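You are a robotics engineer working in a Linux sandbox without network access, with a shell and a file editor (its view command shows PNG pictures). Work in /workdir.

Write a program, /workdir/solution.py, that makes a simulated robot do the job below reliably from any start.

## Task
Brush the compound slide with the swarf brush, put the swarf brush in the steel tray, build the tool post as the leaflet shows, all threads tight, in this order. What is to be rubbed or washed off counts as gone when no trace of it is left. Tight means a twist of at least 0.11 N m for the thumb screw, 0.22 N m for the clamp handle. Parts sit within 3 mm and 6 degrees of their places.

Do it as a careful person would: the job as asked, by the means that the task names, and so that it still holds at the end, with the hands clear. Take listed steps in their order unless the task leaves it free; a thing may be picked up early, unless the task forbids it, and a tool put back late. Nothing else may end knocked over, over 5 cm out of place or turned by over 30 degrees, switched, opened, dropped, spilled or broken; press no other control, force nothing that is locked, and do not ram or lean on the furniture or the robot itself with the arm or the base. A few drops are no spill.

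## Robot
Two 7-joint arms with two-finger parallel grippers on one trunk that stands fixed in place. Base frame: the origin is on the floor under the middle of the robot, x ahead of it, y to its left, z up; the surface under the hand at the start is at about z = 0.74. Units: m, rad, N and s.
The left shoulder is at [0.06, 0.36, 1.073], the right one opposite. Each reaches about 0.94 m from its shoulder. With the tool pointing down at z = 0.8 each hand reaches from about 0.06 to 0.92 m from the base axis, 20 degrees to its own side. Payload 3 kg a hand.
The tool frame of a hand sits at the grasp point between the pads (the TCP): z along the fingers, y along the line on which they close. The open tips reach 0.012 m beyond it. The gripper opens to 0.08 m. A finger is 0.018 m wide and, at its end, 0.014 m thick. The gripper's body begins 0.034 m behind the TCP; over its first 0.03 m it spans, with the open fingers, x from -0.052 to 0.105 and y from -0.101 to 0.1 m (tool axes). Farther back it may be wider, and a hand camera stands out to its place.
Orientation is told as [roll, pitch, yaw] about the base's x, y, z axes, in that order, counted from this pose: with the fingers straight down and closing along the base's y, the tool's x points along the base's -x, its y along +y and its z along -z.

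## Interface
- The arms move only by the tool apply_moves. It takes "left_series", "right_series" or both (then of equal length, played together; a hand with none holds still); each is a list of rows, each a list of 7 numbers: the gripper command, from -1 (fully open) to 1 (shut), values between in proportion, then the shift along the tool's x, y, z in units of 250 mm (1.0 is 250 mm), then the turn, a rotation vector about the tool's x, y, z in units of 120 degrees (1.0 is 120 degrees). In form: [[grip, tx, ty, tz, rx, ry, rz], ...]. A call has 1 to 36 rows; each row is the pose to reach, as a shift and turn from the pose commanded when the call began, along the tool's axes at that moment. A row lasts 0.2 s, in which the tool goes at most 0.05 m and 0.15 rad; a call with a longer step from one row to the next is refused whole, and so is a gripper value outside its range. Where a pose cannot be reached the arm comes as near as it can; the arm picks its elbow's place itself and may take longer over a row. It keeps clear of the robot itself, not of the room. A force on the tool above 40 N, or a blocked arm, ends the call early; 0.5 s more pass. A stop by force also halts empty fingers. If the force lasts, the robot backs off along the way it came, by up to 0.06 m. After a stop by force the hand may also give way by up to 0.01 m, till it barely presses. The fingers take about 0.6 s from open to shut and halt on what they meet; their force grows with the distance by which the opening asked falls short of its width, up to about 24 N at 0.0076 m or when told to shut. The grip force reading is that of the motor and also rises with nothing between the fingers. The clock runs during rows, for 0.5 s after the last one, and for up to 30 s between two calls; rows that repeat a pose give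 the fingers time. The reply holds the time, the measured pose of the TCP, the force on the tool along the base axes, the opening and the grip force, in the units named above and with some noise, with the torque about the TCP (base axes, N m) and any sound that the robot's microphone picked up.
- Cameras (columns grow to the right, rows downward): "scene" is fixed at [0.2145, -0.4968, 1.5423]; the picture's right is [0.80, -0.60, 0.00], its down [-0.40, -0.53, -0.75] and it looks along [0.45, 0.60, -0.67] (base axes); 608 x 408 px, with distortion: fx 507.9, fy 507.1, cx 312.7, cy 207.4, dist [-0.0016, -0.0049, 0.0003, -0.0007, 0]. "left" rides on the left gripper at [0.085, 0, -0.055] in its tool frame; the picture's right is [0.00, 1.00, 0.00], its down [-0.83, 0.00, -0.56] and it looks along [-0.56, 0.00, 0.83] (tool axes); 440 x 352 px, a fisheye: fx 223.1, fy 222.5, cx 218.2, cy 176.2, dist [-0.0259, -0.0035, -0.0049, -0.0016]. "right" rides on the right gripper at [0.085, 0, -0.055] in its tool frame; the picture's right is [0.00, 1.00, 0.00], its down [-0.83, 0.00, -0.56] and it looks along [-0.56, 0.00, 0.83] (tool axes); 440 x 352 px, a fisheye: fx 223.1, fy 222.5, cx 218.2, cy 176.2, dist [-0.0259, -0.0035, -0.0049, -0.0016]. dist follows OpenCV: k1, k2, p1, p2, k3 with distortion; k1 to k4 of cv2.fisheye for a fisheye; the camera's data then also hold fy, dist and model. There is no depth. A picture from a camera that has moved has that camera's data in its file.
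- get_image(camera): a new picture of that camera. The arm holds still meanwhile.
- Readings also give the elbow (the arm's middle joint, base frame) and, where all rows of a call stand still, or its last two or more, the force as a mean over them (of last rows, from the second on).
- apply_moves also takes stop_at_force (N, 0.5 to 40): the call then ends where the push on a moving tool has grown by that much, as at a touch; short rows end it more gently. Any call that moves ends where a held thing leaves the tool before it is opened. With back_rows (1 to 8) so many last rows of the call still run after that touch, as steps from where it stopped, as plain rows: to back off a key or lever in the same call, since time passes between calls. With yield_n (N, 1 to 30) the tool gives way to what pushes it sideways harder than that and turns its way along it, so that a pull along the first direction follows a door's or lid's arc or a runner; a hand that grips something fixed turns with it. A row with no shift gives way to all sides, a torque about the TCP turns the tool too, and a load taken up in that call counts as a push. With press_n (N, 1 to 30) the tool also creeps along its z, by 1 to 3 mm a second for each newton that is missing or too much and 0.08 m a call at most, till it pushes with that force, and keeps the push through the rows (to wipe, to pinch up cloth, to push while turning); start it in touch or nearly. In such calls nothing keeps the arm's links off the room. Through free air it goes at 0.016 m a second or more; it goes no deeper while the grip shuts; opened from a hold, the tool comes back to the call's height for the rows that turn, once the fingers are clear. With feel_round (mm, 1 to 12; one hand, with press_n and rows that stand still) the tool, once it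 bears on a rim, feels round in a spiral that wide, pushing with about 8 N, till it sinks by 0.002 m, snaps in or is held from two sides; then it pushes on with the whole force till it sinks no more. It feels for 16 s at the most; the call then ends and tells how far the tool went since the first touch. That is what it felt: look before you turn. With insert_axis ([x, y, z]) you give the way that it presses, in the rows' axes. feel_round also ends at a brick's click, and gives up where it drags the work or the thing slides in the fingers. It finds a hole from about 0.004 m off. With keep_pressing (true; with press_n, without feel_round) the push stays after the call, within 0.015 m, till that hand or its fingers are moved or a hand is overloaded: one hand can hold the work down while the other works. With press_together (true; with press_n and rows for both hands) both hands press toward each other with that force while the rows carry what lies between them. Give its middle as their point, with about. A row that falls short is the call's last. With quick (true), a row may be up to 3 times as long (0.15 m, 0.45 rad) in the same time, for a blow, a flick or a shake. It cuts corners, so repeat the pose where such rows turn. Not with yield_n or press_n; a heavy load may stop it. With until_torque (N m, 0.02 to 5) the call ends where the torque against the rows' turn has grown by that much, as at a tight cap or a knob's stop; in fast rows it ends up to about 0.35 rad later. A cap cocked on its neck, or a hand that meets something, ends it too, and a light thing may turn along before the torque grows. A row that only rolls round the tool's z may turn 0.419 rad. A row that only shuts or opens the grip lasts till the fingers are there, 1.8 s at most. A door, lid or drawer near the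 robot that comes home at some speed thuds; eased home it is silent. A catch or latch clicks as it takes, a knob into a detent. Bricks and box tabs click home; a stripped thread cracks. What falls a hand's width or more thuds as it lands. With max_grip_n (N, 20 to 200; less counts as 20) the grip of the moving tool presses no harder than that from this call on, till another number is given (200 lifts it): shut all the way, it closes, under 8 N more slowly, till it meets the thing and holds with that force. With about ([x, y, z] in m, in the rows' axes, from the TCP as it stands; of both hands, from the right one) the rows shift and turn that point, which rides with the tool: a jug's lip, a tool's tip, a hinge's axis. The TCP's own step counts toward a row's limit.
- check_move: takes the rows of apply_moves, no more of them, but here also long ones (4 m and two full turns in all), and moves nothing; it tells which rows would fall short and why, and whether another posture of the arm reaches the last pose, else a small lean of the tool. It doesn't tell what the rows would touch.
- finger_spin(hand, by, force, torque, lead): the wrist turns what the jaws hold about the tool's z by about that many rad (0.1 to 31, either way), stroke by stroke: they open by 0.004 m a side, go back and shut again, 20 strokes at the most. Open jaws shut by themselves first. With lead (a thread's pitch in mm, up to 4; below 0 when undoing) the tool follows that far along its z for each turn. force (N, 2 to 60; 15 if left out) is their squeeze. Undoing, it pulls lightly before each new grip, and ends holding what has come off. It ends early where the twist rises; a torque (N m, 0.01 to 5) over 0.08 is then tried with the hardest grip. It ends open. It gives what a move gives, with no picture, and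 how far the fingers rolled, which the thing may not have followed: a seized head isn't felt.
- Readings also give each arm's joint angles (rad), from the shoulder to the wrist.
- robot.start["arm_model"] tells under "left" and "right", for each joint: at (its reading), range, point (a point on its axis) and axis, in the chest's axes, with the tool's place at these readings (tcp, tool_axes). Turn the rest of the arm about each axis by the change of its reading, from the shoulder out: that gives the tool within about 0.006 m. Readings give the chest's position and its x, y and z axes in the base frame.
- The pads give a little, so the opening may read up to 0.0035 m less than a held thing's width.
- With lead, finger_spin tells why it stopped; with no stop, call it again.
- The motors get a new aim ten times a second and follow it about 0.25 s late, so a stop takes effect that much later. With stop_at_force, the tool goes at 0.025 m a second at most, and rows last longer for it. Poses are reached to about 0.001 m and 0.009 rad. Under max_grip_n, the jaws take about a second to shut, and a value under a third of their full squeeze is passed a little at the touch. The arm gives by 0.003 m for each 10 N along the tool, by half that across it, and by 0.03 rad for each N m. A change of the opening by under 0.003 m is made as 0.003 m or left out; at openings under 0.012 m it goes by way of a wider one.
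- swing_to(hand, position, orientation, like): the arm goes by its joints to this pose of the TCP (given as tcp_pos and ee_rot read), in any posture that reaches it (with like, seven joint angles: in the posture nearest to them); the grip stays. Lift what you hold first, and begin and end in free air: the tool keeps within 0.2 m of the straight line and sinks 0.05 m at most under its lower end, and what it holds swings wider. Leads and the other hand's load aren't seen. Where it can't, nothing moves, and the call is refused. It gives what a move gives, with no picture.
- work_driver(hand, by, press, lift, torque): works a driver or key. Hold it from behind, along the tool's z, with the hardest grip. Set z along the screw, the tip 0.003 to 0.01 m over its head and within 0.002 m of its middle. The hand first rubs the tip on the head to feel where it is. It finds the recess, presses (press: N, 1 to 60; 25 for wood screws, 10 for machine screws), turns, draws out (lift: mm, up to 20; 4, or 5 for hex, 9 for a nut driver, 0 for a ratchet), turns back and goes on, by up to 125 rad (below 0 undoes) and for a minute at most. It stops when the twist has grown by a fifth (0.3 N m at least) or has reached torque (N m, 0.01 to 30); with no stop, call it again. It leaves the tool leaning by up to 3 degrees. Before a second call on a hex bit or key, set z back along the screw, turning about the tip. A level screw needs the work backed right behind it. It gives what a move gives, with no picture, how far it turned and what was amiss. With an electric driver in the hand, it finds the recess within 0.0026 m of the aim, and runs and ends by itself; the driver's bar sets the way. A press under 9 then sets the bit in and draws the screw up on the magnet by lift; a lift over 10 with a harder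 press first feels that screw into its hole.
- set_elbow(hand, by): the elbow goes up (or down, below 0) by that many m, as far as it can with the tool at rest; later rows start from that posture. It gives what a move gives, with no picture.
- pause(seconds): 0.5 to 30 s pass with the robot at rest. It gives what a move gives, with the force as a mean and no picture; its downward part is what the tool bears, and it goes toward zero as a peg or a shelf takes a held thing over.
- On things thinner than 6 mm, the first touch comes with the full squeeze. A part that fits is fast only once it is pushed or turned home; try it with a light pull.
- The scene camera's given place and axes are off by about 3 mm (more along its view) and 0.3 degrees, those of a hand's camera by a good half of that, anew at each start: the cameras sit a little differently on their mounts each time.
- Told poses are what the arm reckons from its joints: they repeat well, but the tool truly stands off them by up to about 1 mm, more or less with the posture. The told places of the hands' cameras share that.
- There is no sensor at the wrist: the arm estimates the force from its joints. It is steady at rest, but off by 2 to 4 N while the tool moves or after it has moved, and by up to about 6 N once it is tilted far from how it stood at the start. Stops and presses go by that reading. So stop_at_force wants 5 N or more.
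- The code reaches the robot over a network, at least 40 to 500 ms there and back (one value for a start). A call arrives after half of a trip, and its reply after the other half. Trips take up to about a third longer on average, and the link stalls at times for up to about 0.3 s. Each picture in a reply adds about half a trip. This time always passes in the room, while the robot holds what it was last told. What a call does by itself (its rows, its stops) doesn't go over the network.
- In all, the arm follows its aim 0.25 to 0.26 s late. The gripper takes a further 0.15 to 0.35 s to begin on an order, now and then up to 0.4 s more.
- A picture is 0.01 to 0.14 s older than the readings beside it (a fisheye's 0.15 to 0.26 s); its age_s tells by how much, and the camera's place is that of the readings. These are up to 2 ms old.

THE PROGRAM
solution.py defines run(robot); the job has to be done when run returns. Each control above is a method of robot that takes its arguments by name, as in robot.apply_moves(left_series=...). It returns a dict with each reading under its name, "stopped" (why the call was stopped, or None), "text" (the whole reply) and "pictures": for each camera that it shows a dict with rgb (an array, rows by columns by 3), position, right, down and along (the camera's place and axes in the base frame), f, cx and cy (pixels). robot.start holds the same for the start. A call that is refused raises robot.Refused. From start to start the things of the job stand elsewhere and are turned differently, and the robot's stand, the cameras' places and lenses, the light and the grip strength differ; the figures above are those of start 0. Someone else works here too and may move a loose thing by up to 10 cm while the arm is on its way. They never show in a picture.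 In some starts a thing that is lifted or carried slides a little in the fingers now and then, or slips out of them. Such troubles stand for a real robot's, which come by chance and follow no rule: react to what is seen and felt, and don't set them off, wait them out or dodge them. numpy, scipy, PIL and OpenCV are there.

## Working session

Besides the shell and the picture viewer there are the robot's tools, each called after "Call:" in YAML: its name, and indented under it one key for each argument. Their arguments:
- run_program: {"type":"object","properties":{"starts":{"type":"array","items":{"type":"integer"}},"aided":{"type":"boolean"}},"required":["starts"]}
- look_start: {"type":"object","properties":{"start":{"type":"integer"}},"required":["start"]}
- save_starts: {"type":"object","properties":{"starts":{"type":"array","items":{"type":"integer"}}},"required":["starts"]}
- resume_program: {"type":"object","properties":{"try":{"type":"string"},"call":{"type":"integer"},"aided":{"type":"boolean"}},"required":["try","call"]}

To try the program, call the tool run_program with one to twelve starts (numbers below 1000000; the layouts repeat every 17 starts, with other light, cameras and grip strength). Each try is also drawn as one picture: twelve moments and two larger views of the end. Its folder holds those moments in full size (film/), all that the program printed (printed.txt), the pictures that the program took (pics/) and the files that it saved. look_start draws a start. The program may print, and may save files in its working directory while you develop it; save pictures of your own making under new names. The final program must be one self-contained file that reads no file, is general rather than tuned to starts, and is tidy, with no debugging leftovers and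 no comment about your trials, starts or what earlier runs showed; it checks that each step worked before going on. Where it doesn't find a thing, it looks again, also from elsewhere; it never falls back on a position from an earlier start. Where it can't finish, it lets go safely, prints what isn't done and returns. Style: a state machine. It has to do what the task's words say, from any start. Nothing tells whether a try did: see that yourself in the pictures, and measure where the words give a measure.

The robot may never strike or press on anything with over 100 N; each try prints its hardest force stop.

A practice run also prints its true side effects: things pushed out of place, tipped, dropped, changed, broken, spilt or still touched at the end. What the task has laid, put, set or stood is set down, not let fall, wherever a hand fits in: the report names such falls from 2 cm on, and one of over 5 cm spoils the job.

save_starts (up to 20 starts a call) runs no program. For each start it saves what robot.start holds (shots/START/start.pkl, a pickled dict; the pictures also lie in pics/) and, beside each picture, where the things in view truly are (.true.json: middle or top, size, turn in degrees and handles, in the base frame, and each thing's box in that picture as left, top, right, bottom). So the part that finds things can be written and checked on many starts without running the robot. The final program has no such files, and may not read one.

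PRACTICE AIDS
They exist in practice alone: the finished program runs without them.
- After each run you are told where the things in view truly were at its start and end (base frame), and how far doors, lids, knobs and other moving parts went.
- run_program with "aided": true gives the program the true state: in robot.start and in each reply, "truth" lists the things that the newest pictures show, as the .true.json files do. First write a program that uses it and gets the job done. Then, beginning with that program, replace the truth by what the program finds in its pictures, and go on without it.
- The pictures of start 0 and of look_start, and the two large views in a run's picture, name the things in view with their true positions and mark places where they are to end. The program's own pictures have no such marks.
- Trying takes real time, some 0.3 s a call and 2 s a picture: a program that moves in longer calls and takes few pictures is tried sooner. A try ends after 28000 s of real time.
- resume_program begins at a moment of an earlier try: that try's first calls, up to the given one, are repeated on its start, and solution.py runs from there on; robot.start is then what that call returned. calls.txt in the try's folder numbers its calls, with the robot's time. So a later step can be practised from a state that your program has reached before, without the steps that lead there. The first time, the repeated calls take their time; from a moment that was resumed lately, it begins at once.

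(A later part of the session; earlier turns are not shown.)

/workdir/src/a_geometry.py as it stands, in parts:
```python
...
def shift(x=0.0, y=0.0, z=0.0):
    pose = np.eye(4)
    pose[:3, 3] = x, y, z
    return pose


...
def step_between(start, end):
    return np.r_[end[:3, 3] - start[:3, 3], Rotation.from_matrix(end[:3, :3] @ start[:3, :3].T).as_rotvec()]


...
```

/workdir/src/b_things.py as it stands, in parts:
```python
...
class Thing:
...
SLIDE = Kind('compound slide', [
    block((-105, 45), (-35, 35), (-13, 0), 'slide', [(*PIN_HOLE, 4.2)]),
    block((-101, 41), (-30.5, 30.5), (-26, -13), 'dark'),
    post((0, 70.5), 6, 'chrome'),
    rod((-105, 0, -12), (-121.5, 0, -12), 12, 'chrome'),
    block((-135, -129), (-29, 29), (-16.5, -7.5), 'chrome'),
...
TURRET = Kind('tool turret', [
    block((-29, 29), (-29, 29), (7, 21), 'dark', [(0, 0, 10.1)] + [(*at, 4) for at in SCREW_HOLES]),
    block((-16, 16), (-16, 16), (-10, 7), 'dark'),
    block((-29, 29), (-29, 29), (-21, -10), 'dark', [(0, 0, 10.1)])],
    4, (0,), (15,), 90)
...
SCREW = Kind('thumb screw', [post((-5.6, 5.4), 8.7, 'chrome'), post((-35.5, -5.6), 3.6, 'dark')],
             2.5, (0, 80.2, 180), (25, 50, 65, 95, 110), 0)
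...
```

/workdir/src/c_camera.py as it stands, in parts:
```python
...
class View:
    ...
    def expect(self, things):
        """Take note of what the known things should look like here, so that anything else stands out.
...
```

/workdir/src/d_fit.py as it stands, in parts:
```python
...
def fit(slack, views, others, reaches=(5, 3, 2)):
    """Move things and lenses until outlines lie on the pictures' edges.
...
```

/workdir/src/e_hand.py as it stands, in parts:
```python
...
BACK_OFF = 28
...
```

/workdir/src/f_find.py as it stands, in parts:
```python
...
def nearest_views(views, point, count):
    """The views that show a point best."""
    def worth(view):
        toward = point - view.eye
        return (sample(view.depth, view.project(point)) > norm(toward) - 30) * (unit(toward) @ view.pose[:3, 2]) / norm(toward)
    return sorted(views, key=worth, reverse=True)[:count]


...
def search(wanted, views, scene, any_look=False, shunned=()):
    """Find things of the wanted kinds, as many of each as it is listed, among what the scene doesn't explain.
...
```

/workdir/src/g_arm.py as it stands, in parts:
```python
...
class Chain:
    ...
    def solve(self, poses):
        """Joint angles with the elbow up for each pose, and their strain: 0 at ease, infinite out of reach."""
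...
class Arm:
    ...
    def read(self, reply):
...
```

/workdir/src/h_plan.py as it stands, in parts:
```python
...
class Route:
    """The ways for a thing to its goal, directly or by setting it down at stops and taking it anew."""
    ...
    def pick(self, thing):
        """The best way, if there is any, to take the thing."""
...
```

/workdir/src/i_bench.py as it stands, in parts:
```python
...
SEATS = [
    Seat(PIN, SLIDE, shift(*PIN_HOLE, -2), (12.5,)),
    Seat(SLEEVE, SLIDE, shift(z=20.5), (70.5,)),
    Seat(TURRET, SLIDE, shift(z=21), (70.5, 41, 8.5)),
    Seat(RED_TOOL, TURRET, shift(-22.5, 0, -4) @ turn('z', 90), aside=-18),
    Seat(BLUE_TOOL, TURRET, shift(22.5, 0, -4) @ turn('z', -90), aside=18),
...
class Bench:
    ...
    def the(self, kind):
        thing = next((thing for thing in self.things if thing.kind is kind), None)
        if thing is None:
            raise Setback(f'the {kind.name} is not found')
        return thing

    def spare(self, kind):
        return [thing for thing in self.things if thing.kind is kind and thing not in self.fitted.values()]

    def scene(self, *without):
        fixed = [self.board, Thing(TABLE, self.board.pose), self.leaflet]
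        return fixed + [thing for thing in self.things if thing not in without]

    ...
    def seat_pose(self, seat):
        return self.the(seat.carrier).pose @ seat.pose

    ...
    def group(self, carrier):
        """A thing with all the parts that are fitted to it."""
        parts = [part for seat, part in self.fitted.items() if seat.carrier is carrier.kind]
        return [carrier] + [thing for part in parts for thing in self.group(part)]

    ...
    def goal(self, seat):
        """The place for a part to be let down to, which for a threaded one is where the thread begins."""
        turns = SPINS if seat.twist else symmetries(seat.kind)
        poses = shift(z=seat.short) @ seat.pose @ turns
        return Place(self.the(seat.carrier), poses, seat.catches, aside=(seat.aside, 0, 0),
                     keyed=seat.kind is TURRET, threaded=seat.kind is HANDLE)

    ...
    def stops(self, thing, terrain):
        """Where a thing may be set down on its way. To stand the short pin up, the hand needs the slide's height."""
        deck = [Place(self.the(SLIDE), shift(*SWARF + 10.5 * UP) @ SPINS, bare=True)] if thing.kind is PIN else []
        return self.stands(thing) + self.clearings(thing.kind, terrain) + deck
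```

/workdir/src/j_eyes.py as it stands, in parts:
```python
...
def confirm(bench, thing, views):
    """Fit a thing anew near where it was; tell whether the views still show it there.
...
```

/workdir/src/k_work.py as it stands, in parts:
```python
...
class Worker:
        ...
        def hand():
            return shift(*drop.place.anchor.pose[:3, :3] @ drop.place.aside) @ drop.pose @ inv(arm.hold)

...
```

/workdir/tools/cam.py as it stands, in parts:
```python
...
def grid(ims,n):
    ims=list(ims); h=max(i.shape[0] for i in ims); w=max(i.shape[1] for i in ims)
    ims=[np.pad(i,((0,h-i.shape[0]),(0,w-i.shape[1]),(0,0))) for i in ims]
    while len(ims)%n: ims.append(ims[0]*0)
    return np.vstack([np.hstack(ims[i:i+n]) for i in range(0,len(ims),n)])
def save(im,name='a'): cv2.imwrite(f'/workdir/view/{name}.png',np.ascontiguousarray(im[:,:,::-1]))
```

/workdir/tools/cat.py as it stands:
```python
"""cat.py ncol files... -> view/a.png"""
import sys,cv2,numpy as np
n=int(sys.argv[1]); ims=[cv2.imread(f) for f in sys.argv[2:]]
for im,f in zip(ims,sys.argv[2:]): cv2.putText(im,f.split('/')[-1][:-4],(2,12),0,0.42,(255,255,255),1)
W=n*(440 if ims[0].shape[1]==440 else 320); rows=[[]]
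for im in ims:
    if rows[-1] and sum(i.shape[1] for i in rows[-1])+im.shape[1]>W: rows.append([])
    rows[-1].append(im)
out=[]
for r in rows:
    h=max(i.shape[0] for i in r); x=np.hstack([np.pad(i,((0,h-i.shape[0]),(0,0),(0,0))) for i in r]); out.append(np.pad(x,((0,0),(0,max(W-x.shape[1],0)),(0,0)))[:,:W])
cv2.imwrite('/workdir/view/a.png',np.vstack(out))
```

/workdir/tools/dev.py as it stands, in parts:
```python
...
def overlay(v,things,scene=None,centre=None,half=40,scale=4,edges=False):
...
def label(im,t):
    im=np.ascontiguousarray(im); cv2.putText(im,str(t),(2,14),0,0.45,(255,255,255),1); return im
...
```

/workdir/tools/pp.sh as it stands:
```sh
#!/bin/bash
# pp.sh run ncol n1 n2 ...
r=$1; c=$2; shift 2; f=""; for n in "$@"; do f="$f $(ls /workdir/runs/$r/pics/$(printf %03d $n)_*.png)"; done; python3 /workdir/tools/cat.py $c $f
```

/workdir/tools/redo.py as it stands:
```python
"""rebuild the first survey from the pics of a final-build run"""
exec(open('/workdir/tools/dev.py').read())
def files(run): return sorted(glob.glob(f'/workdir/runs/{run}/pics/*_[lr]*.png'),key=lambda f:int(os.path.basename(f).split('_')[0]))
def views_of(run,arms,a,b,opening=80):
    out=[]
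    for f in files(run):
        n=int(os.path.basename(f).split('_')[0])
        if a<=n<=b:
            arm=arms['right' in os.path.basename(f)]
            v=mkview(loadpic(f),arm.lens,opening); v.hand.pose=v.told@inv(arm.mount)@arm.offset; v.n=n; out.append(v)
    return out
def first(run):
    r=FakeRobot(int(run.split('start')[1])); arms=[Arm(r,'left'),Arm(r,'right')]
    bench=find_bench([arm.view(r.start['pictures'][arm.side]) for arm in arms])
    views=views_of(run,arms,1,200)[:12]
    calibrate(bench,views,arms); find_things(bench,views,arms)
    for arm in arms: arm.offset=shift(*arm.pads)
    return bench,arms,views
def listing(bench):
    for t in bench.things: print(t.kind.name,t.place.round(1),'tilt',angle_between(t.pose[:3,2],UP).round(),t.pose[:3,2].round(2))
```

View /workdir/view/a.png

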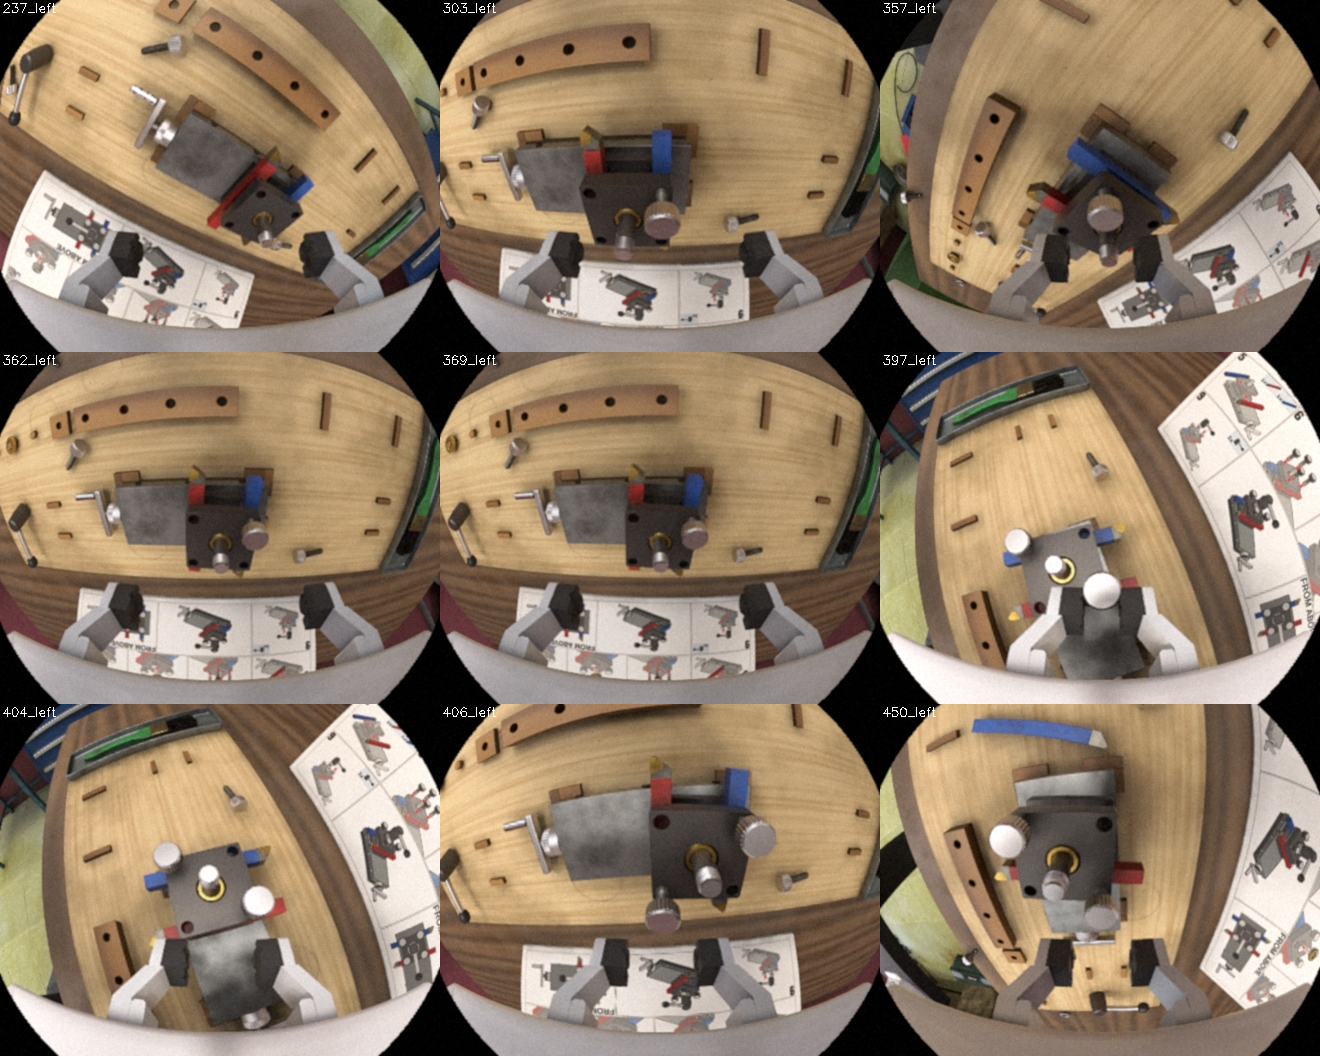

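```bash
cd /workdir && export OMP_NUM_THREADS=1 OPENBLAS_NUM_THREADS=1 && cat > /tmp/a.py <<'EOF'
exec(open('/workdir/tools/redo.py').read())
run='058_start67'
bench,arms,views=first(run); listing(bench)
for seat in SEATS[:6]:
    p=bench.spare(seat.kind)[0]; p.pose=bench.seat_pose(seat); bench.fitted[seat]=p
ims=[]
def meas(a,b,seats,op=80):
    vs=views_of(run,arms,a,b,op); vs_all=vs
    for v in vs: v.expect(bench.scene())
    confirm(bench,bench.the(SLIDE),vs); confirm(bench,bench.the(TURRET),vs)
    for seat in seats:
        for z0 in (0,5):
            t=Thing(SCREW,shift(z=z0)@bench.seat_pose(seat)); sc=bench.scene(bench.fitted[seat])
            o=fit({t:np.array([1,1,4,.03,.03,.001])},vs,sc,(5,3,2))
            print('views',a,b,'seat',SEATS.index(seat),'z0',z0,'outl',round(o,2),step_between(bench.seat_pose(seat),t.pose)*np.repeat([1,57.3],3))
    for v in nearest_views(vs,t.place,3): ims.append(label(overlay(v,bench.group(bench.the(TURRET)),bench.scene(),bench.the(TURRET).place+(0,0,20),70,3),v.n))
meas(303,303,SEATS[5:6],34)
meas(357,357,SEATS[5:6],34)
meas(360,364,SEATS[5:6])
seat=SEATS[6]; p=bench.spare(seat.kind)[0]; p.pose=bench.seat_pose(seat); bench.fitted[seat]=p
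meas(404,406,SEATS[5:7],34)
meas(501,506,SEATS[5:7])
save(grid(ims[:1]+ims[1:2]+ims[2:3]+ims[5:8],3))
EOF
python3 /tmp/a.py
```

```text
board [742.58 113.7  755.  ] -0.02 49.269264 0.55
calibration left [-1.27  0.75  1.01 -0.23 -0.15  0.07] pads [0.3  0.02 1.09] [0.09 0.03 0.1 ]
calibration right [ 2.68  1.75 -0.42 -0.12  0.24 -0.09] pads [0.07 0.18 0.85] [0.04 0.03 0.04]
calibration left [-1.06  1.53  0.62 -0.07 -0.17  0.07] pads [-0.02  0.21  0.72] [0.1  0.02 0.08]
calibration right [ 2.64  1.84 -0.56 -0.1   0.24 -0.08] pads [0.04 0.12 0.76] [0.04 0.03 0.04]
found 15 missing []
tray [745.  436.7 755. ] tilt 0.0 [-0. -0.  1.]
compound slide [770.3 135.1 781. ] tilt 0.0 [-0. -0.  1.]
swarf brush [660.3 271.9 768.2] tilt 1.0 [-0.01  0.01  1.  ]
red tool [785.  -84.7 767.9] tilt 0.0 [ 0. -0.  1.]
blue tool [781.3 347.3 767.5] tilt 0.0 [-0.  0.  1.]
tool turret [736.5 268.3 776. ] tilt 0.0 [-0. -0.  1.]
clamp handle [ 766.3 -159.8  773.8] tilt 3.0 [0.06 0.   1.  ]
centre sleeve [616.7 -48.5 775.5] tilt 0.0 [-0.  0.  1.]
spacing collar [ 683.8 -279.8  746.8] tilt 0.0 [-0.  0.  1.]
thumb screw [ 822.4 -198.9  764.6] tilt 80.0 [0.73 0.66 0.17]
thumb screw [698.4  -8.2 764.6] tilt 80.0 [-0.5   0.85  0.17]
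thrust washer [ 659.5 -142.4  763.5] tilt 0.0 [-0.  0.  1.]
thumb screw [835.4 234.7 764.5] tilt 80.0 [ 0.06 -0.98  0.17]
thumb screw [550.6 -72.7 749.6] tilt 80.0 [-0.8  -0.58  0.17]
index pin [865.3  78.8 765.5] tilt 0.0 [-0. -0.  1.]
confirm compound slide 0.74 0.43 [ 0.93  0.43  0.   -0.    0.   -0.21]
confirm tool turret 0.58 0.22 [-0.7   0.31 -0.    0.   -0.    0.26]
views 303 303 seat 5 z0 0 outl 0.5 [ 0.09 -0.43  5.06  0.04 -0.14  0.  ]
views 303 303 seat 5 z0 5 outl 0.53 [-0.02 -0.46  5.71  0.05  0.28 -0.  ]
confirm compound slide 0.67 0.21 [-1.2   0.04 -0.    0.   -0.    0.26]
confirm tool turret 0.6 0.26 [ 1.49 -0.1   0.   -0.    0.   -5.12]
views 357 357 seat 5 z0 0 outl 0.65 [ 0.12  0.12  0.95 -0.03  0.41 -0.  ]
views 357 357 seat 5 z0 5 outl 0.66 [-0.02  0.32  1.42  0.1   0.4  -0.  ]
confirm compound slide 0.67 0.57 [ 0.75 -0.21 -0.   -0.   -0.   -0.27]
confirm tool turret 0.67 0.29 [-0.65 -0.04 -0.    0.   -0.    0.46]
views 360 364 seat 5 z0 0 outl 0.69 [-0.39 -0.05  0.13  0.01 -0.46 -0.  ]
views 360 364 seat 5 z0 5 outl 0.68 [-0.52  0.06  0.51 -0.19 -0.16  0.  ]
confirm compound slide 0.68 0.74 [-0.24  0.42  0.   -0.    0.    0.22]
confirm tool turret 0.54 -0.07 [ 0.39 -0.32 -0.    0.   -0.   -0.06]
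views 404 406 seat 5 z0 0 outl 0.62 [ 0.47 -0.29 -1.43  0.28 -0.13 -0.  ]
views 404 406 seat 5 z0 5 outl 0.59 [-0.09 -0.92  0.76  0.26 -0.01  0.  ]
views 404 406 seat 6 z0 0 outl 0.62 [ 0.95 -0.52  4.42  0.38  0.12  0.  ]
views 404 406 seat 6 z0 5 outl 0.63 [ 0.62 -0.53  6.    0.38  0.76 -0.  ]
confirm compound slide 0.66 0.59 [-0.1  -0.34  0.   -0.   -0.   -0.17]
confirm tool turret 0.61 0.17 [ 0.8   0.79  0.    0.   -0.   -1.75]
views 501 506 seat 5 z0 0 outl 0.7 [-0.36  0.05  0.63  0.16 -0.77 -0.  ]
views 501 506 seat 5 z0 5 outl 0.7 [-0.42  0.07  0.85  0.09 -0.74  0.  ]
views 501 506 seat 6 z0 0 outl 0.67 [-0.06 -0.16  0.52 -0.21 -0.46 -0.  ]
views 501 506 seat 6 z0 5 outl 0.66 [-0.12 -0.11  0.93 -0.23  0.    0.  ]
```

View /workdir/view/a.png

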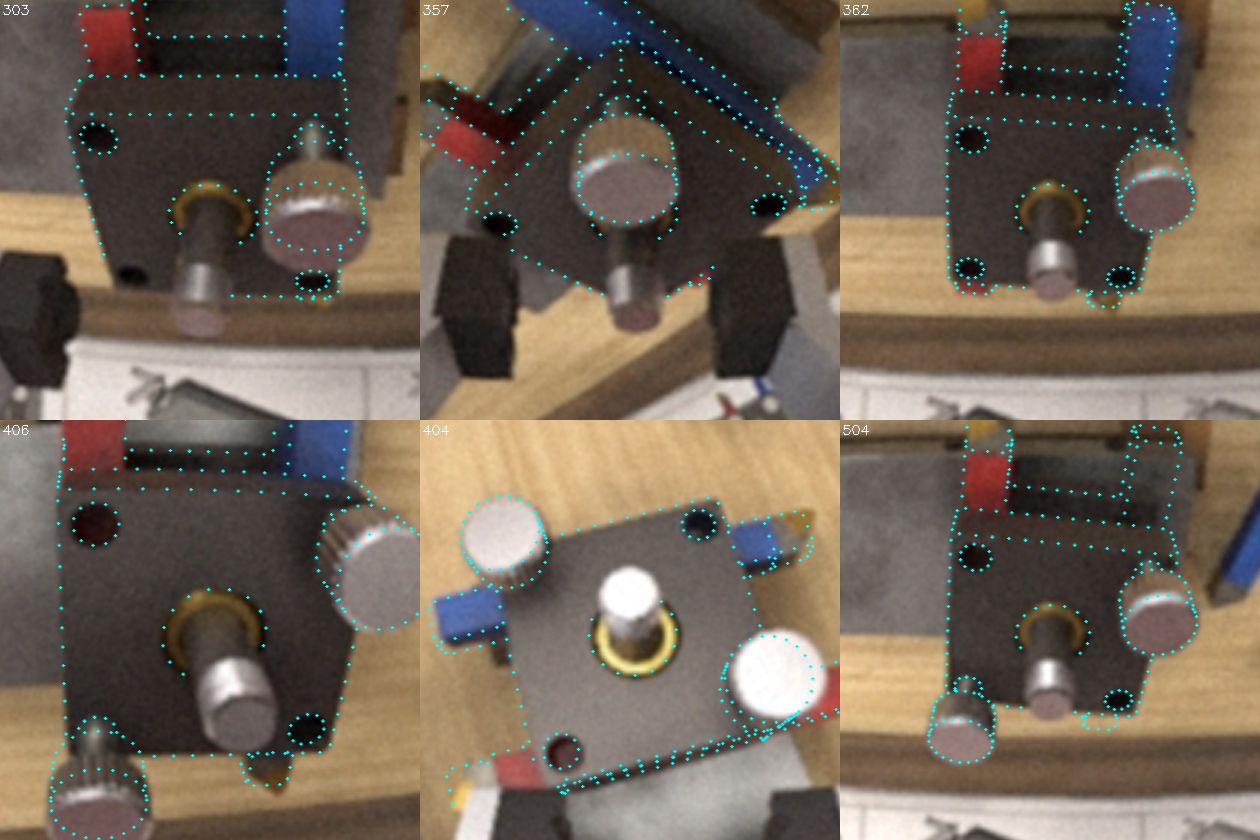

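```bash
cd /workdir; cat tools/walk.py; ls -d runs/*/ | while read d; do if [ -f $d/log.txt ] && grep -q TIGHTEN $d/log.txt; then echo -n "$(basename $d) "; fi; done; echo; cat > /tmp/w.py <<'EOF'
import glob,re,sys
for f in sorted(glob.glob('/workdir/runs/0[3-5]*/log.txt')):
    L=open(f).read().split('\n')
    if not any('==== SCREW_IN' in l for l in L): continue
    out=[];st=None;n=0;run=0
    for l in L:
        m=re.search(r'==== (\w+)',l)
        if m:
            if st=='SCREW_IN': out.append(f'S({n}x{run})')
            if st=='TIGHTEN': out.append('T'+str(tt).replace(' ',''))
            st=m[1];n=0;tt=[];run=0
        m=re.search(r'\] stroke (\S+) (\S+) (\S+)',l)
        if m: n+=1; run=max(run,round(float(m[2]))); tt.append(round(float(m[3])))
        m=re.search(r'seat (red|blue) tool \S+ \S+ \[(.*)\]',l)
        if m and st=='ALIGN':
            v=[float(x) for x in m[2].split()]; out.append(f'{m[1][0]}[{v[0]:.1f},{v[1]:.1f},{v[5]:.0f}]')
    print(f.split('/')[3][:3]+f.split('/')[3][9:].rjust(3),' '.join(out))
EOF
python3 /tmp/w.py | cut -c1-400
```

```text
"""walk.py run... : true poses of the tools in the turret's frame, whenever they change"""
import sys, pickle, re, numpy as np
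for run in sys.argv[1:]:
    states = [(int(m[1]), m[2]) for m in re.finditer(r'\[(\d+) \S+ ==== (.*?) real', open(f'/workdir/runs/{run}/log.txt').read())]
    f = open(f'/workdir/runs/{run}/views.pkl', 'rb'); last = None; print('==', run); rows = {}
    while True:
        try: v = pickle.load(f)
        except EOFError: break
        T = {x['name']: x for x in v['truth'] or []}
        if not all(k in T for k in ('tool turret', 'red turning tool', 'blue turning tool')) or T['blue turning tool']['centre'][2] != 0.798: continue
        t = T['tool turret']; out = []
        ref = T.get('compound slide', {'yaw': np.nan})['yaw']
        b = T['blue turning tool']; a0 = b['yaw'] + (t['yaw'] - b['yaw'] + 45) % 90 - 45; a = np.radians(a0 + 90)
        for k in ('red turning tool', 'blue turning tool'):
            d = (np.array(T[k]['centre']) - t['centre'])[:2] * 1000
            out += [abs(d @ (np.cos(a), np.sin(a))) - 3, abs(d @ (-np.sin(a), np.cos(a))) - 22.5, (T[k]['yaw'] - t['yaw'] + 45) % 90 - 45]
        s = [s for s in states if s[0] < v['n']][-1]
        rows[s] = f"red along {out[0]:.1f} out {out[1]:.1f} yaw {out[2]:.0f} | blue {out[3]:.1f} {out[4]:.1f} {out[5]:.0f} | turret {(t['yaw'] - ref + 45) % 90 - 45:.0f}"
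    for s, r in rows.items(): print(s[0], s[1][:22].ljust(22), r)
023_start1 034_start37 034_start39 034_start65 036_start43 036_start44 036_start65 036_start74 037_start43 037_start50 037_start51 037_start52 037_start53 037_start54 042_start59 042_start62 044_start59 044_start60 044_start63 044_start74 052_start0 052_start10 052_start5 052_start59 
034 37 b[-0.3,-0.3,-0] S(17x90) r[0.0,-1.3,2] r[-0.4,-0.1,-0] S(17x90) S(17x90) S(17x90) b[-0.6,-0.4,-0] T[5,4,86] r[-0.3,0.3,-0] T[1,8,81,90] T[0,2,87] T[4,2,88,90]
034 39 b[0.3,-0.5,0] S(17x90) r[0.6,-0.5,-0] S(21x75) S(21x75) S(17x90) b[0.2,-0.4,-0] T[3,2,74] r[-0.6,-2.1,-2] r[-0.8,-2.0,-2] r[-0.7,-2.1,-3] r[-0.8,-2.6,-3] T[9,14,75,90] T[12,11,78] T[1,1,73,75]
034 57 b[0.7,-0.2,-0] S(17x90) r[0.9,-1.1,0] r[0.2,-0.3,1] S(35x45) S(17x90)
034 65 b[0.5,-0.1,0] S(17x90) r[-0.2,0.2,1] S(17x90) S(17x90) S(21x75) b[0.5,0.4,1] T[5,6,85] r[-0.3,0.3,1] T[3,21,68,90] T[3,1,89] T[1,5,70,90]
036 43 b[0.4,-0.2,0] S(35x45) b[0.2,-0.3,-0] r[0.5,-0.6,-0] S(17x90) r[-0.0,-1.6,-1] S(26x60) S(17x90) T[14] T[38,1] T[2] T[6]
036 44 b[0.5,-0.3,-0] S(17x90) b[0.5,-0.1,-1] r[0.5,-0.5,0] S(17x90) r[0.7,-0.4,0] S(17x90) S(17x90) T[1] T[1] T[1] T[2]
036 65 b[0.2,-0.3,-0] S(17x90) b[0.2,-0.1,-0] r[0.5,-0.1,0] S(21x75) r[0.5,0.0,1] S(17x90) S(17x90) T[4] T[7] T[10] T[28] T[90,9]
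036 74 b[-0.4,0.3,-0] S(21x75) b[-0.1,0.5,0] r[0.5,-0.0,-1] S(54x30) r[0.3,-0.4,-2] S(26x60) S(21x75) T[0] T[0] T[8] T[1]
037 43 b[0.8,0.1,0] S(35x45) b[0.5,0.0,0] r[0.8,-0.3,-1] S(17x90) r[0.1,-1.3,-1] S(26x60) S(15x105) T[15] T[3] T[2] T[3]
037 50 b[0.3,-0.1,-0] S(17x90) b[0.1,0.4,-1] r[0.2,0.1,-0] S(17x90) r[0.1,-0.1,-0] S(21x75) S(17x90) T[4] T[4] T[1] T[6]
037 51 b[0.5,-0.0,0] S(17x90) b[0.4,-0.1,-0] r[1.4,-0.3,0] r[0.1,-0.5,-0] S(17x90) r[-0.0,-0.4,0] S(17x90) S(17x90) T[1] T[3] T[1] T[6]
037 52 b[0.1,0.1,-0] S(17x90) b[0.1,0.3,-0] r[0.5,-0.2,1] S(21x75) r[0.5,0.3,1] S(17x90) S(21x75) T[1] T[2] T[5] T[1]
037 53 b[-0.1,-0.2,-0] S(17x90) b[0.1,-0.1,-1] r[0.2,0.1,1] S(17x90) r[0.0,-0.1,0] S(21x75) S(17x90) T[1] T[1] T[1] T[1]
037 54 b[0.6,0.2,-0] S(21x75) b[0.5,0.2,-0] r[0.2,-0.4,-0] S(21x75) r[0.0,-0.3,-0] S(21x75) S(17x90) T[3] T[0] T[1] T[2]
037 55 b[0.1,0.1,0] S(21x75) b[-0.1,0.1,0] r[-0.4,0.1,0] S(17x90) r[-0.6,0.1,0] S(17x90)
037 56 b[-0.0,-0.1,0] S(17x90) b[-0.2,-0.1,-0] r[0.0,-0.5,0] S(17x90) r[0.3,-2.1,-1] S(3x90) r[0.8,-0.4,-4] S(17x90)
038 56 
042 59 b[0.5,-0.0,-0] S(17x90) b[0.3,0.1,-0] r[0.8,-0.1,0] S(17x90) r[0.3,-1.2,-2] S(21x75) S(17x90) b[0.1,0.3,0] r[0.1,-0.9,-1] S(3x90) S(3x90) r[0.9,-0.5,-2] T[9] T[3] T[7] T[2]
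042 60 b[0.8,-0.3,-0] S(17x90) b[0.8,0.1,-1] r[0.3,-0.4,-1] S(17x90) r[-0.0,-2.7,-4] S(3x90) r[-0.2,-1.0,-4] S(3x90) r[1.2,-1.3,-5] S(7x30) r[2.4,-1.5,-4] S(4x60) r[5.9,-2.0,-4] S(3x90) r[6.0,-2.2,-4] S(3x75) r[5.3,-2.2,-4] S(0x0) S(3x75) r[5.1,-2.4,-4] r[5.5,-2.4,-4] S(0x0)
042 62 b[0.5,-0.2,-0] S(17x90) b[0.7,-0.3,-0] r[0.9,-0.3,0] S(21x75) r[0.6,-1.0,-1] S(17x90) S(17x90) b[0.6,-0.4,-0] r[0.4,-1.0,-1] S(3x90) S(3x90) r[0.8,-0.7,-3] T[14] T[3] T[9] T[2]
044 59 b[0.7,0.4,0] S(17x90) S(1x60) b[0.7,0.7,-0] r[0.1,0.3,0] S(17x90) S(1x60) r[0.1,0.3,1] S(17x90) S(17x90) b[0.8,0.8,-0] r[0.1,0.3,0] r[-0.2,0.1,0] S(3x90) S(3x75) r[-0.3,-0.6,-0] T[3] T[] T[2] T[3] T[2]
044 60 b[0.6,-0.3,-0] S(0x0) S(17x90) b[0.8,-0.1,-0] r[0.2,0.1,0] S(0x0) S(17x90) r[0.1,0.3,1] S(17x90) S(17x90) b[0.6,-0.3,-1] r[0.3,0.3,1] r[0.1,0.3,1] S(2x90) S(3x75) r[-0.1,-0.2,-1] T[] T[0] T[1] T[1] T[0] T[0]
044 63 b[-0.3,0.1,-0] S(2x45) S(16x90) b[-0.1,0.6,-1] r[-0.2,0.3,0] S(2x90) S(47x30) r[-0.3,0.2,-2] S(17x90) S(21x75) b[-0.3,0.3,-1] r[-0.5,0.1,-2] r[-0.7,0.3,-2] S(3x60) S(3x75) r[0.2,0.3,-0] T[1] T[10] T[] T[2] T[1] T[4]
044 74 b[0.5,0.2,0] S(0x0) S(17x90) b[0.3,-0.1,0] r[0.0,0.1,-1] S(0x0) S(54x30) r[0.1,0.3,-2] S(26x60) S(21x75) b[0.1,0.4,1] r[-0.1,0.5,-2] r[-0.5,0.5,-2] S(7x30) S(3x75) r[-0.0,-0.4,-0] T[] T[1] T[0] T[90,9] T[18]
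052  0 S(21x75) T[16]
052 10 S(21x75) T[4]
052  5 S(21x75) T[3]
052 59 S(17x90) T[4]
```

```bash
cd /workdir && export OMP_NUM_THREADS=1 OPENBLAS_NUM_THREADS=1 && tools/pp.sh 058_start69 3 371 415 576 637 644 650 && cat > /tmp/a.py <<'EOF'
exec(open('/workdir/tools/redo.py').read())
run='058_start69'
bench,arms,views=first(run); listing(bench)
pickle.dump([(t.kind.name,t.pose) for t in bench.things],open('/tmp/b69.pkl','wb'))
for n in (371,415,576,637,644,648,650):
    v=views_of(run,arms,n,n)[0]; print(n,v.hand.place,v.hand.pose[:3,2],v.hand.pose[:3,0],arms[1].chain.solve(v.hand.pose[None]))
for seat in SEATS[:5]:
    p=bench.spare(seat.kind)[0]; p.pose=bench.seat_pose(seat); bench.fitted[seat]=p
for s in bench.spare(SCREW):
    terrain=bench.terrain(s)
    route=Route(SCREW,bench.goal(SEATS[6]),bench.stops(s,terrain),terrain,arms,lambda *s:np.zeros(s))
    p=route.pick(s); print(s.place,p.hand[:3,3],p.hand[:3,2],p.hand[:3,0]); hand=p.hand; arm=p.arm
    for pose in [shift(z=80) @ hand @ shift(y=80 * way) for way in (1, -1)]+[shift(z=25) @ hand @ shift(z=-BACK_OFF),hand]:
        print('    ',pose[:3,3],*arm.chain.solve(pose[None]))
print(arms[1].chain.low,arms[1].chain.high)
EOF
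python3 /tmp/a.py
```

```text
board [744.64 113.82 755.  ] 0.12 48.40284 0.59
calibration left [-0.72 -0.45 -1.83 -0.21  0.05 -0.05] pads [0.17 0.07 1.09] [0.04 0.05 0.07]
calibration right [ 0.6  -1.28  0.62 -0.16 -0.08  0.27] pads [0.34 0.47 0.85] [0.04 0.02 0.07]
calibration left [-0.78 -0.05 -2.06 -0.14  0.08 -0.05] pads [-0.01  0.08  0.87] [0.03 0.03 0.06]
calibration right [ 0.68 -1.03  0.51 -0.11 -0.12  0.27] pads [0.23 0.49 0.71] [0.04 0.02 0.07]
found 15 missing []
tray [745.  435.6 755. ] tilt 0.0 [-0. -0.  1.]
compound slide [770.4 134.5 781. ] tilt 0.0 [-0. -0.  1.]
swarf brush [660.1 271.3 768.5] tilt 1.0 [-0.01  0.01  1.  ]
blue tool [781.3 346.2 767.8] tilt 0.0 [-0. -0.  1.]
red tool [785.2 -85.3 767.9] tilt 0.0 [ 0. -0.  1.]
tool turret [776.6 228.3 776. ] tilt 0.0 [-0.  0.  1.]
clamp handle [ 766.4 -160.3  773.8] tilt 4.0 [0.06 0.   1.  ]
centre sleeve [ 722.5 -223.3  775.5] tilt 0.0 [-0. -0.  1.]
spacing collar [633.2  65.9 761.8] tilt 0.0 [0. 0. 1.]
thumb screw [693.3 -50.9 764.6] tilt 80.0 [ 0.44 -0.88  0.17]
thumb screw [587.6 -54.1 745.4] tilt 180.0 [-0. -0. -1.]
thrust washer [ 659.5 -143.2  763.6] tilt 0.0 [-0. -0.  1.]
thumb screw [ 649.9 -263.3  745.4] tilt 180.0 [-0.  0. -1.]
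thumb screw [607.1 245.  765.8] tilt 50.0 [0.48 0.59 0.65]
index pin [836.4 -20.6 765.5] tilt 0.0 [ 0. -0.  1.]
371 [ 593.45 -133.94  851.4 ] [ 0.85  0.17 -0.5 ] [-0.49 -0.1  -0.86] (array([[ 0.54,  0.7 , -0.02,  2.4 ,  0.33, -1.01,  0.  ]]), array([inf]))
415 [ 592.76 -134.9   849.51] [ 0.85  0.17 -0.5 ] [-0.49 -0.1  -0.86] (array([[ 0.54,  0.71, -0.02,  2.4 ,  0.33, -1.01, -0.01]]), array([inf]))
576 [ 593.17 -134.46  849.52] [ 0.85  0.17 -0.5 ] [-0.49 -0.1  -0.87] (array([[ 0.54,  0.71, -0.02,  2.4 ,  0.33, -1.01, -0.  ]]), array([inf]))
637 [694.43 -94.13 784.11] [ 0.46 -0.45 -0.77] [ 0.55 -0.54  0.64] (array([[ 0.5 ,  0.82,  0.  ,  1.67, -1.09,  0.77, -1.  ]]), array([0.]))
644 [ 658.46 -172.16  850.73] [-0.33  0.34 -0.88] [ 0.63 -0.62 -0.47] (array([[ 0.2 ,  0.67, -0.  ,  1.66,  0.45,  1.14, -2.42]]), array([0.]))
648 [734.48 -75.22 851.02] [-0.33  0.34 -0.88] [ 0.62 -0.62 -0.47] (array([[ 0.29,  1.02,  0.  ,  1.04,  0.44,  1.35, -2.22]]), array([0.]))
650 [ 724.42 -124.58  820.23] [-0.33  0.34 -0.88] [ 0.63 -0.62 -0.47] (array([[ 0.24,  0.97, -0.  ,  1.21,  0.44,  1.26, -2.32]]), array([0.]))
pick thumb screw right cost 4.65 at pick 0.52 flaw 0.82 arrival 3.25 tilt 28.2 grasp [-7.09  0.    5.54] [ 0.79  0.   -0.62] 18.0 31.1
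[693.31 -50.9  764.59] [695.22 -54.7  772.53] [-0.21  0.42 -0.88] [-0.4   0.79  0.47]
     [766.66 -18.7  852.58] [[0.34 1.15 0.   0.84 0.51 1.26 1.26]] [0.56]
     [623.78 -90.71 852.48] [[ 0.34  0.58 -0.    1.85  0.65  0.89  0.99]] [0.]
     [701.16 -66.52 822.2 ] [[ 0.33  0.85 -0.    1.45  0.59  1.    1.07]] [0.]
     [695.22 -54.7  772.53] [[ 0.35  0.94 -0.    1.42  0.62  0.94  1.04]] [0.]
pick thumb screw right cost 17.32 at pick 2.33 flaw 4.73 arrival inf tilt 60.0 grasp [ 10.39   0.   -25.  ] [-0.87  0.    0.5 ] 7.5 20.6
[587.59 -54.07 745.4 ] [577.4  -56.12 770.4 ] [ 0.85  0.17 -0.5 ] [-0.49 -0.1  -0.87]
     [561.6  22.3 850.4] [[ 0.72  0.5  -0.02  2.11 -2.33  0.61 -3.58]] [inf]
     [ 593.2  -134.55  850.4 ] [[ 0.54  0.71 -0.02  2.4   0.33 -1.01 -0.  ]] [inf]
     [553.63 -60.91 809.4 ] [[ 0.5   0.5   0.11  2.27 -2.58  0.73 -3.42]] [0.56]
     [577.4  -56.12 770.4 ] [[ 0.46  0.64  0.13  2.16 -2.62  0.76 -3.42]] [0.56]
pick thumb screw left cost 19.12 at pick 2.36 flaw 4.73 arrival inf tilt 60.0 grasp [-10.39   0.   -25.  ] [0.87 0.   0.5 ] 7.5 20.6
[ 649.88 -263.32  745.4 ] [ 639.74 -261.05  770.4 ] [ 0.85 -0.19 -0.5 ] [ 0.49 -0.11  0.87]
     [ 622.29 -339.13  850.4 ] [[ 0.95  1.36  0.    0.68 -1.3   0.64 -1.48]] [1.71]
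     [ 657.19 -182.98  850.4 ] [[ 0.76  0.92 -0.    1.4  -1.87  0.49 -0.94]] [0.]
     [ 616.07 -255.76  809.4 ] [[ 0.88  1.09  0.    1.21 -1.72  0.57 -1.02]] [0.]
     [ 639.74 -261.05  770.4 ] [[ 0.86  1.26  0.    1.   -1.68  0.55 -1.09]] [0.2]
pick thumb screw left cost 1.44 at pick 0.09 flaw 0.15 arrival 1.0 tilt 6.33 grasp [5.3 0.  5.3] [-0.71  0.   -0.71] 18.0 31.1
[607.09 245.02 765.79] [607.91 245.13 773.24] [-0.11 -0.02 -0.99] [ 0.57  0.82 -0.08]
     [672.95 199.   846.81] [[ 0.25  0.6  -0.    1.8   0.06  0.85 -1.98]] [0.]
     [542.87 291.27 859.67] [[ 0.14  0.23 -0.    2.37  0.05  0.65 -2.09]] [0.]
     [610.97 245.57 826.07] [[ 0.2   0.47 -0.    2.09  0.06  0.69 -2.03]] [0.]
     [607.91 245.13 773.24] [[ 0.2   0.59 -0.    2.08  0.07  0.58 -2.04]] [0.]
[-2.86 -1.73 -2.86  0.1  -2.86 -0.58 -3.65] [2.86 1.73 2.86 3.04 2.86 3.12 2.08]
```

View /workdir/view/a.png

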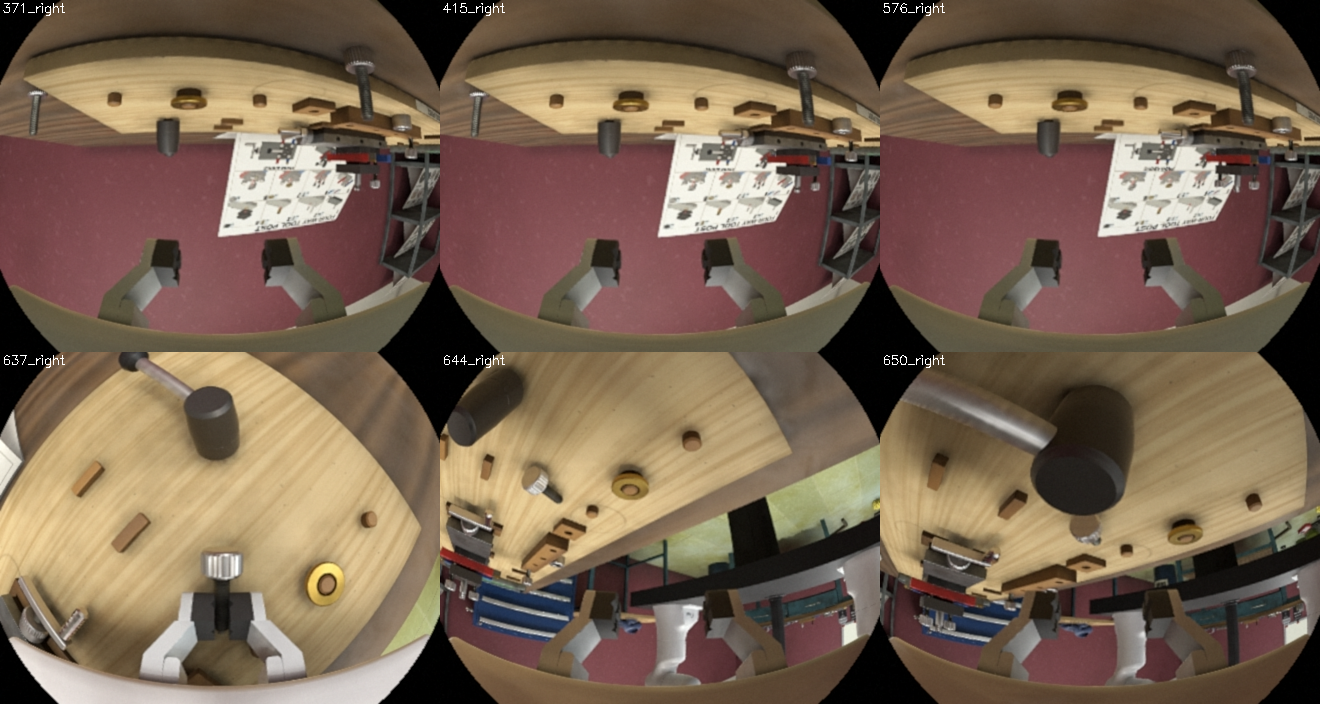

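```bash
cd /workdir && tools/pp.sh 058_start71 4 217 225 227 239 306 359 600 648 && cp view/a.png view/b.png; ls runs/058_start76/pics/*.png | sed 's/.*\///; s/.png//; s/eft//; s/ight//' | tr '\n' ' '; python3 - <<'EOF'
import cv2
im=cv2.imread('/workdir/view/b.png'); cv2.imwrite('/workdir/view/b.png',cv2.resize(im,None,fx=.85,fy=.85,interpolation=cv2.INTER_AREA))
EOF
```

```text
000_l 000_r 000_scene 005_l 008_l 010_l 014_l 016_l 019_l 026_r 028_r 031_r 035_r 037_r 040_r 047_l 049_l 052_l 062_l 066_l 073_l 075_l 077_l 087_l 090_l 098_l 107_l 110_l 117_l 122_l 126_l 128_l 137_l 141_l 145_l 149_l 153_l 155_l 166_l 170_l 175_l 178_l 180_l 183_l 191_l 196_l 200_l 205_r 207_r 209_r 217_r 226_r 231_l 233_l 235_l 243_l 252_l 255_l 257_l 259_l 264_r 266_r 268_r 278_r 285_r 287_r 289_r 298_r 301_r 307_r 312_l 365_l 368_l 370_l 372_l 375_l 377_l 380_l 384_r 386_r 389_r 398_r 401_r 405_r 408_r 411_r 416_r 418_r 420_r 423_r 425_r 427_r 432_l 434_l 437_l 440_l 442_l 444_l 448_l 450_l 452_l 461_l 464_l 469_l 473_l 475_l 484_l 487_l 491_l 494_l 549_l 552_l 554_l 556_l 559_l 561_l 563_l 572_l 575_l 579_l 581_l 
```

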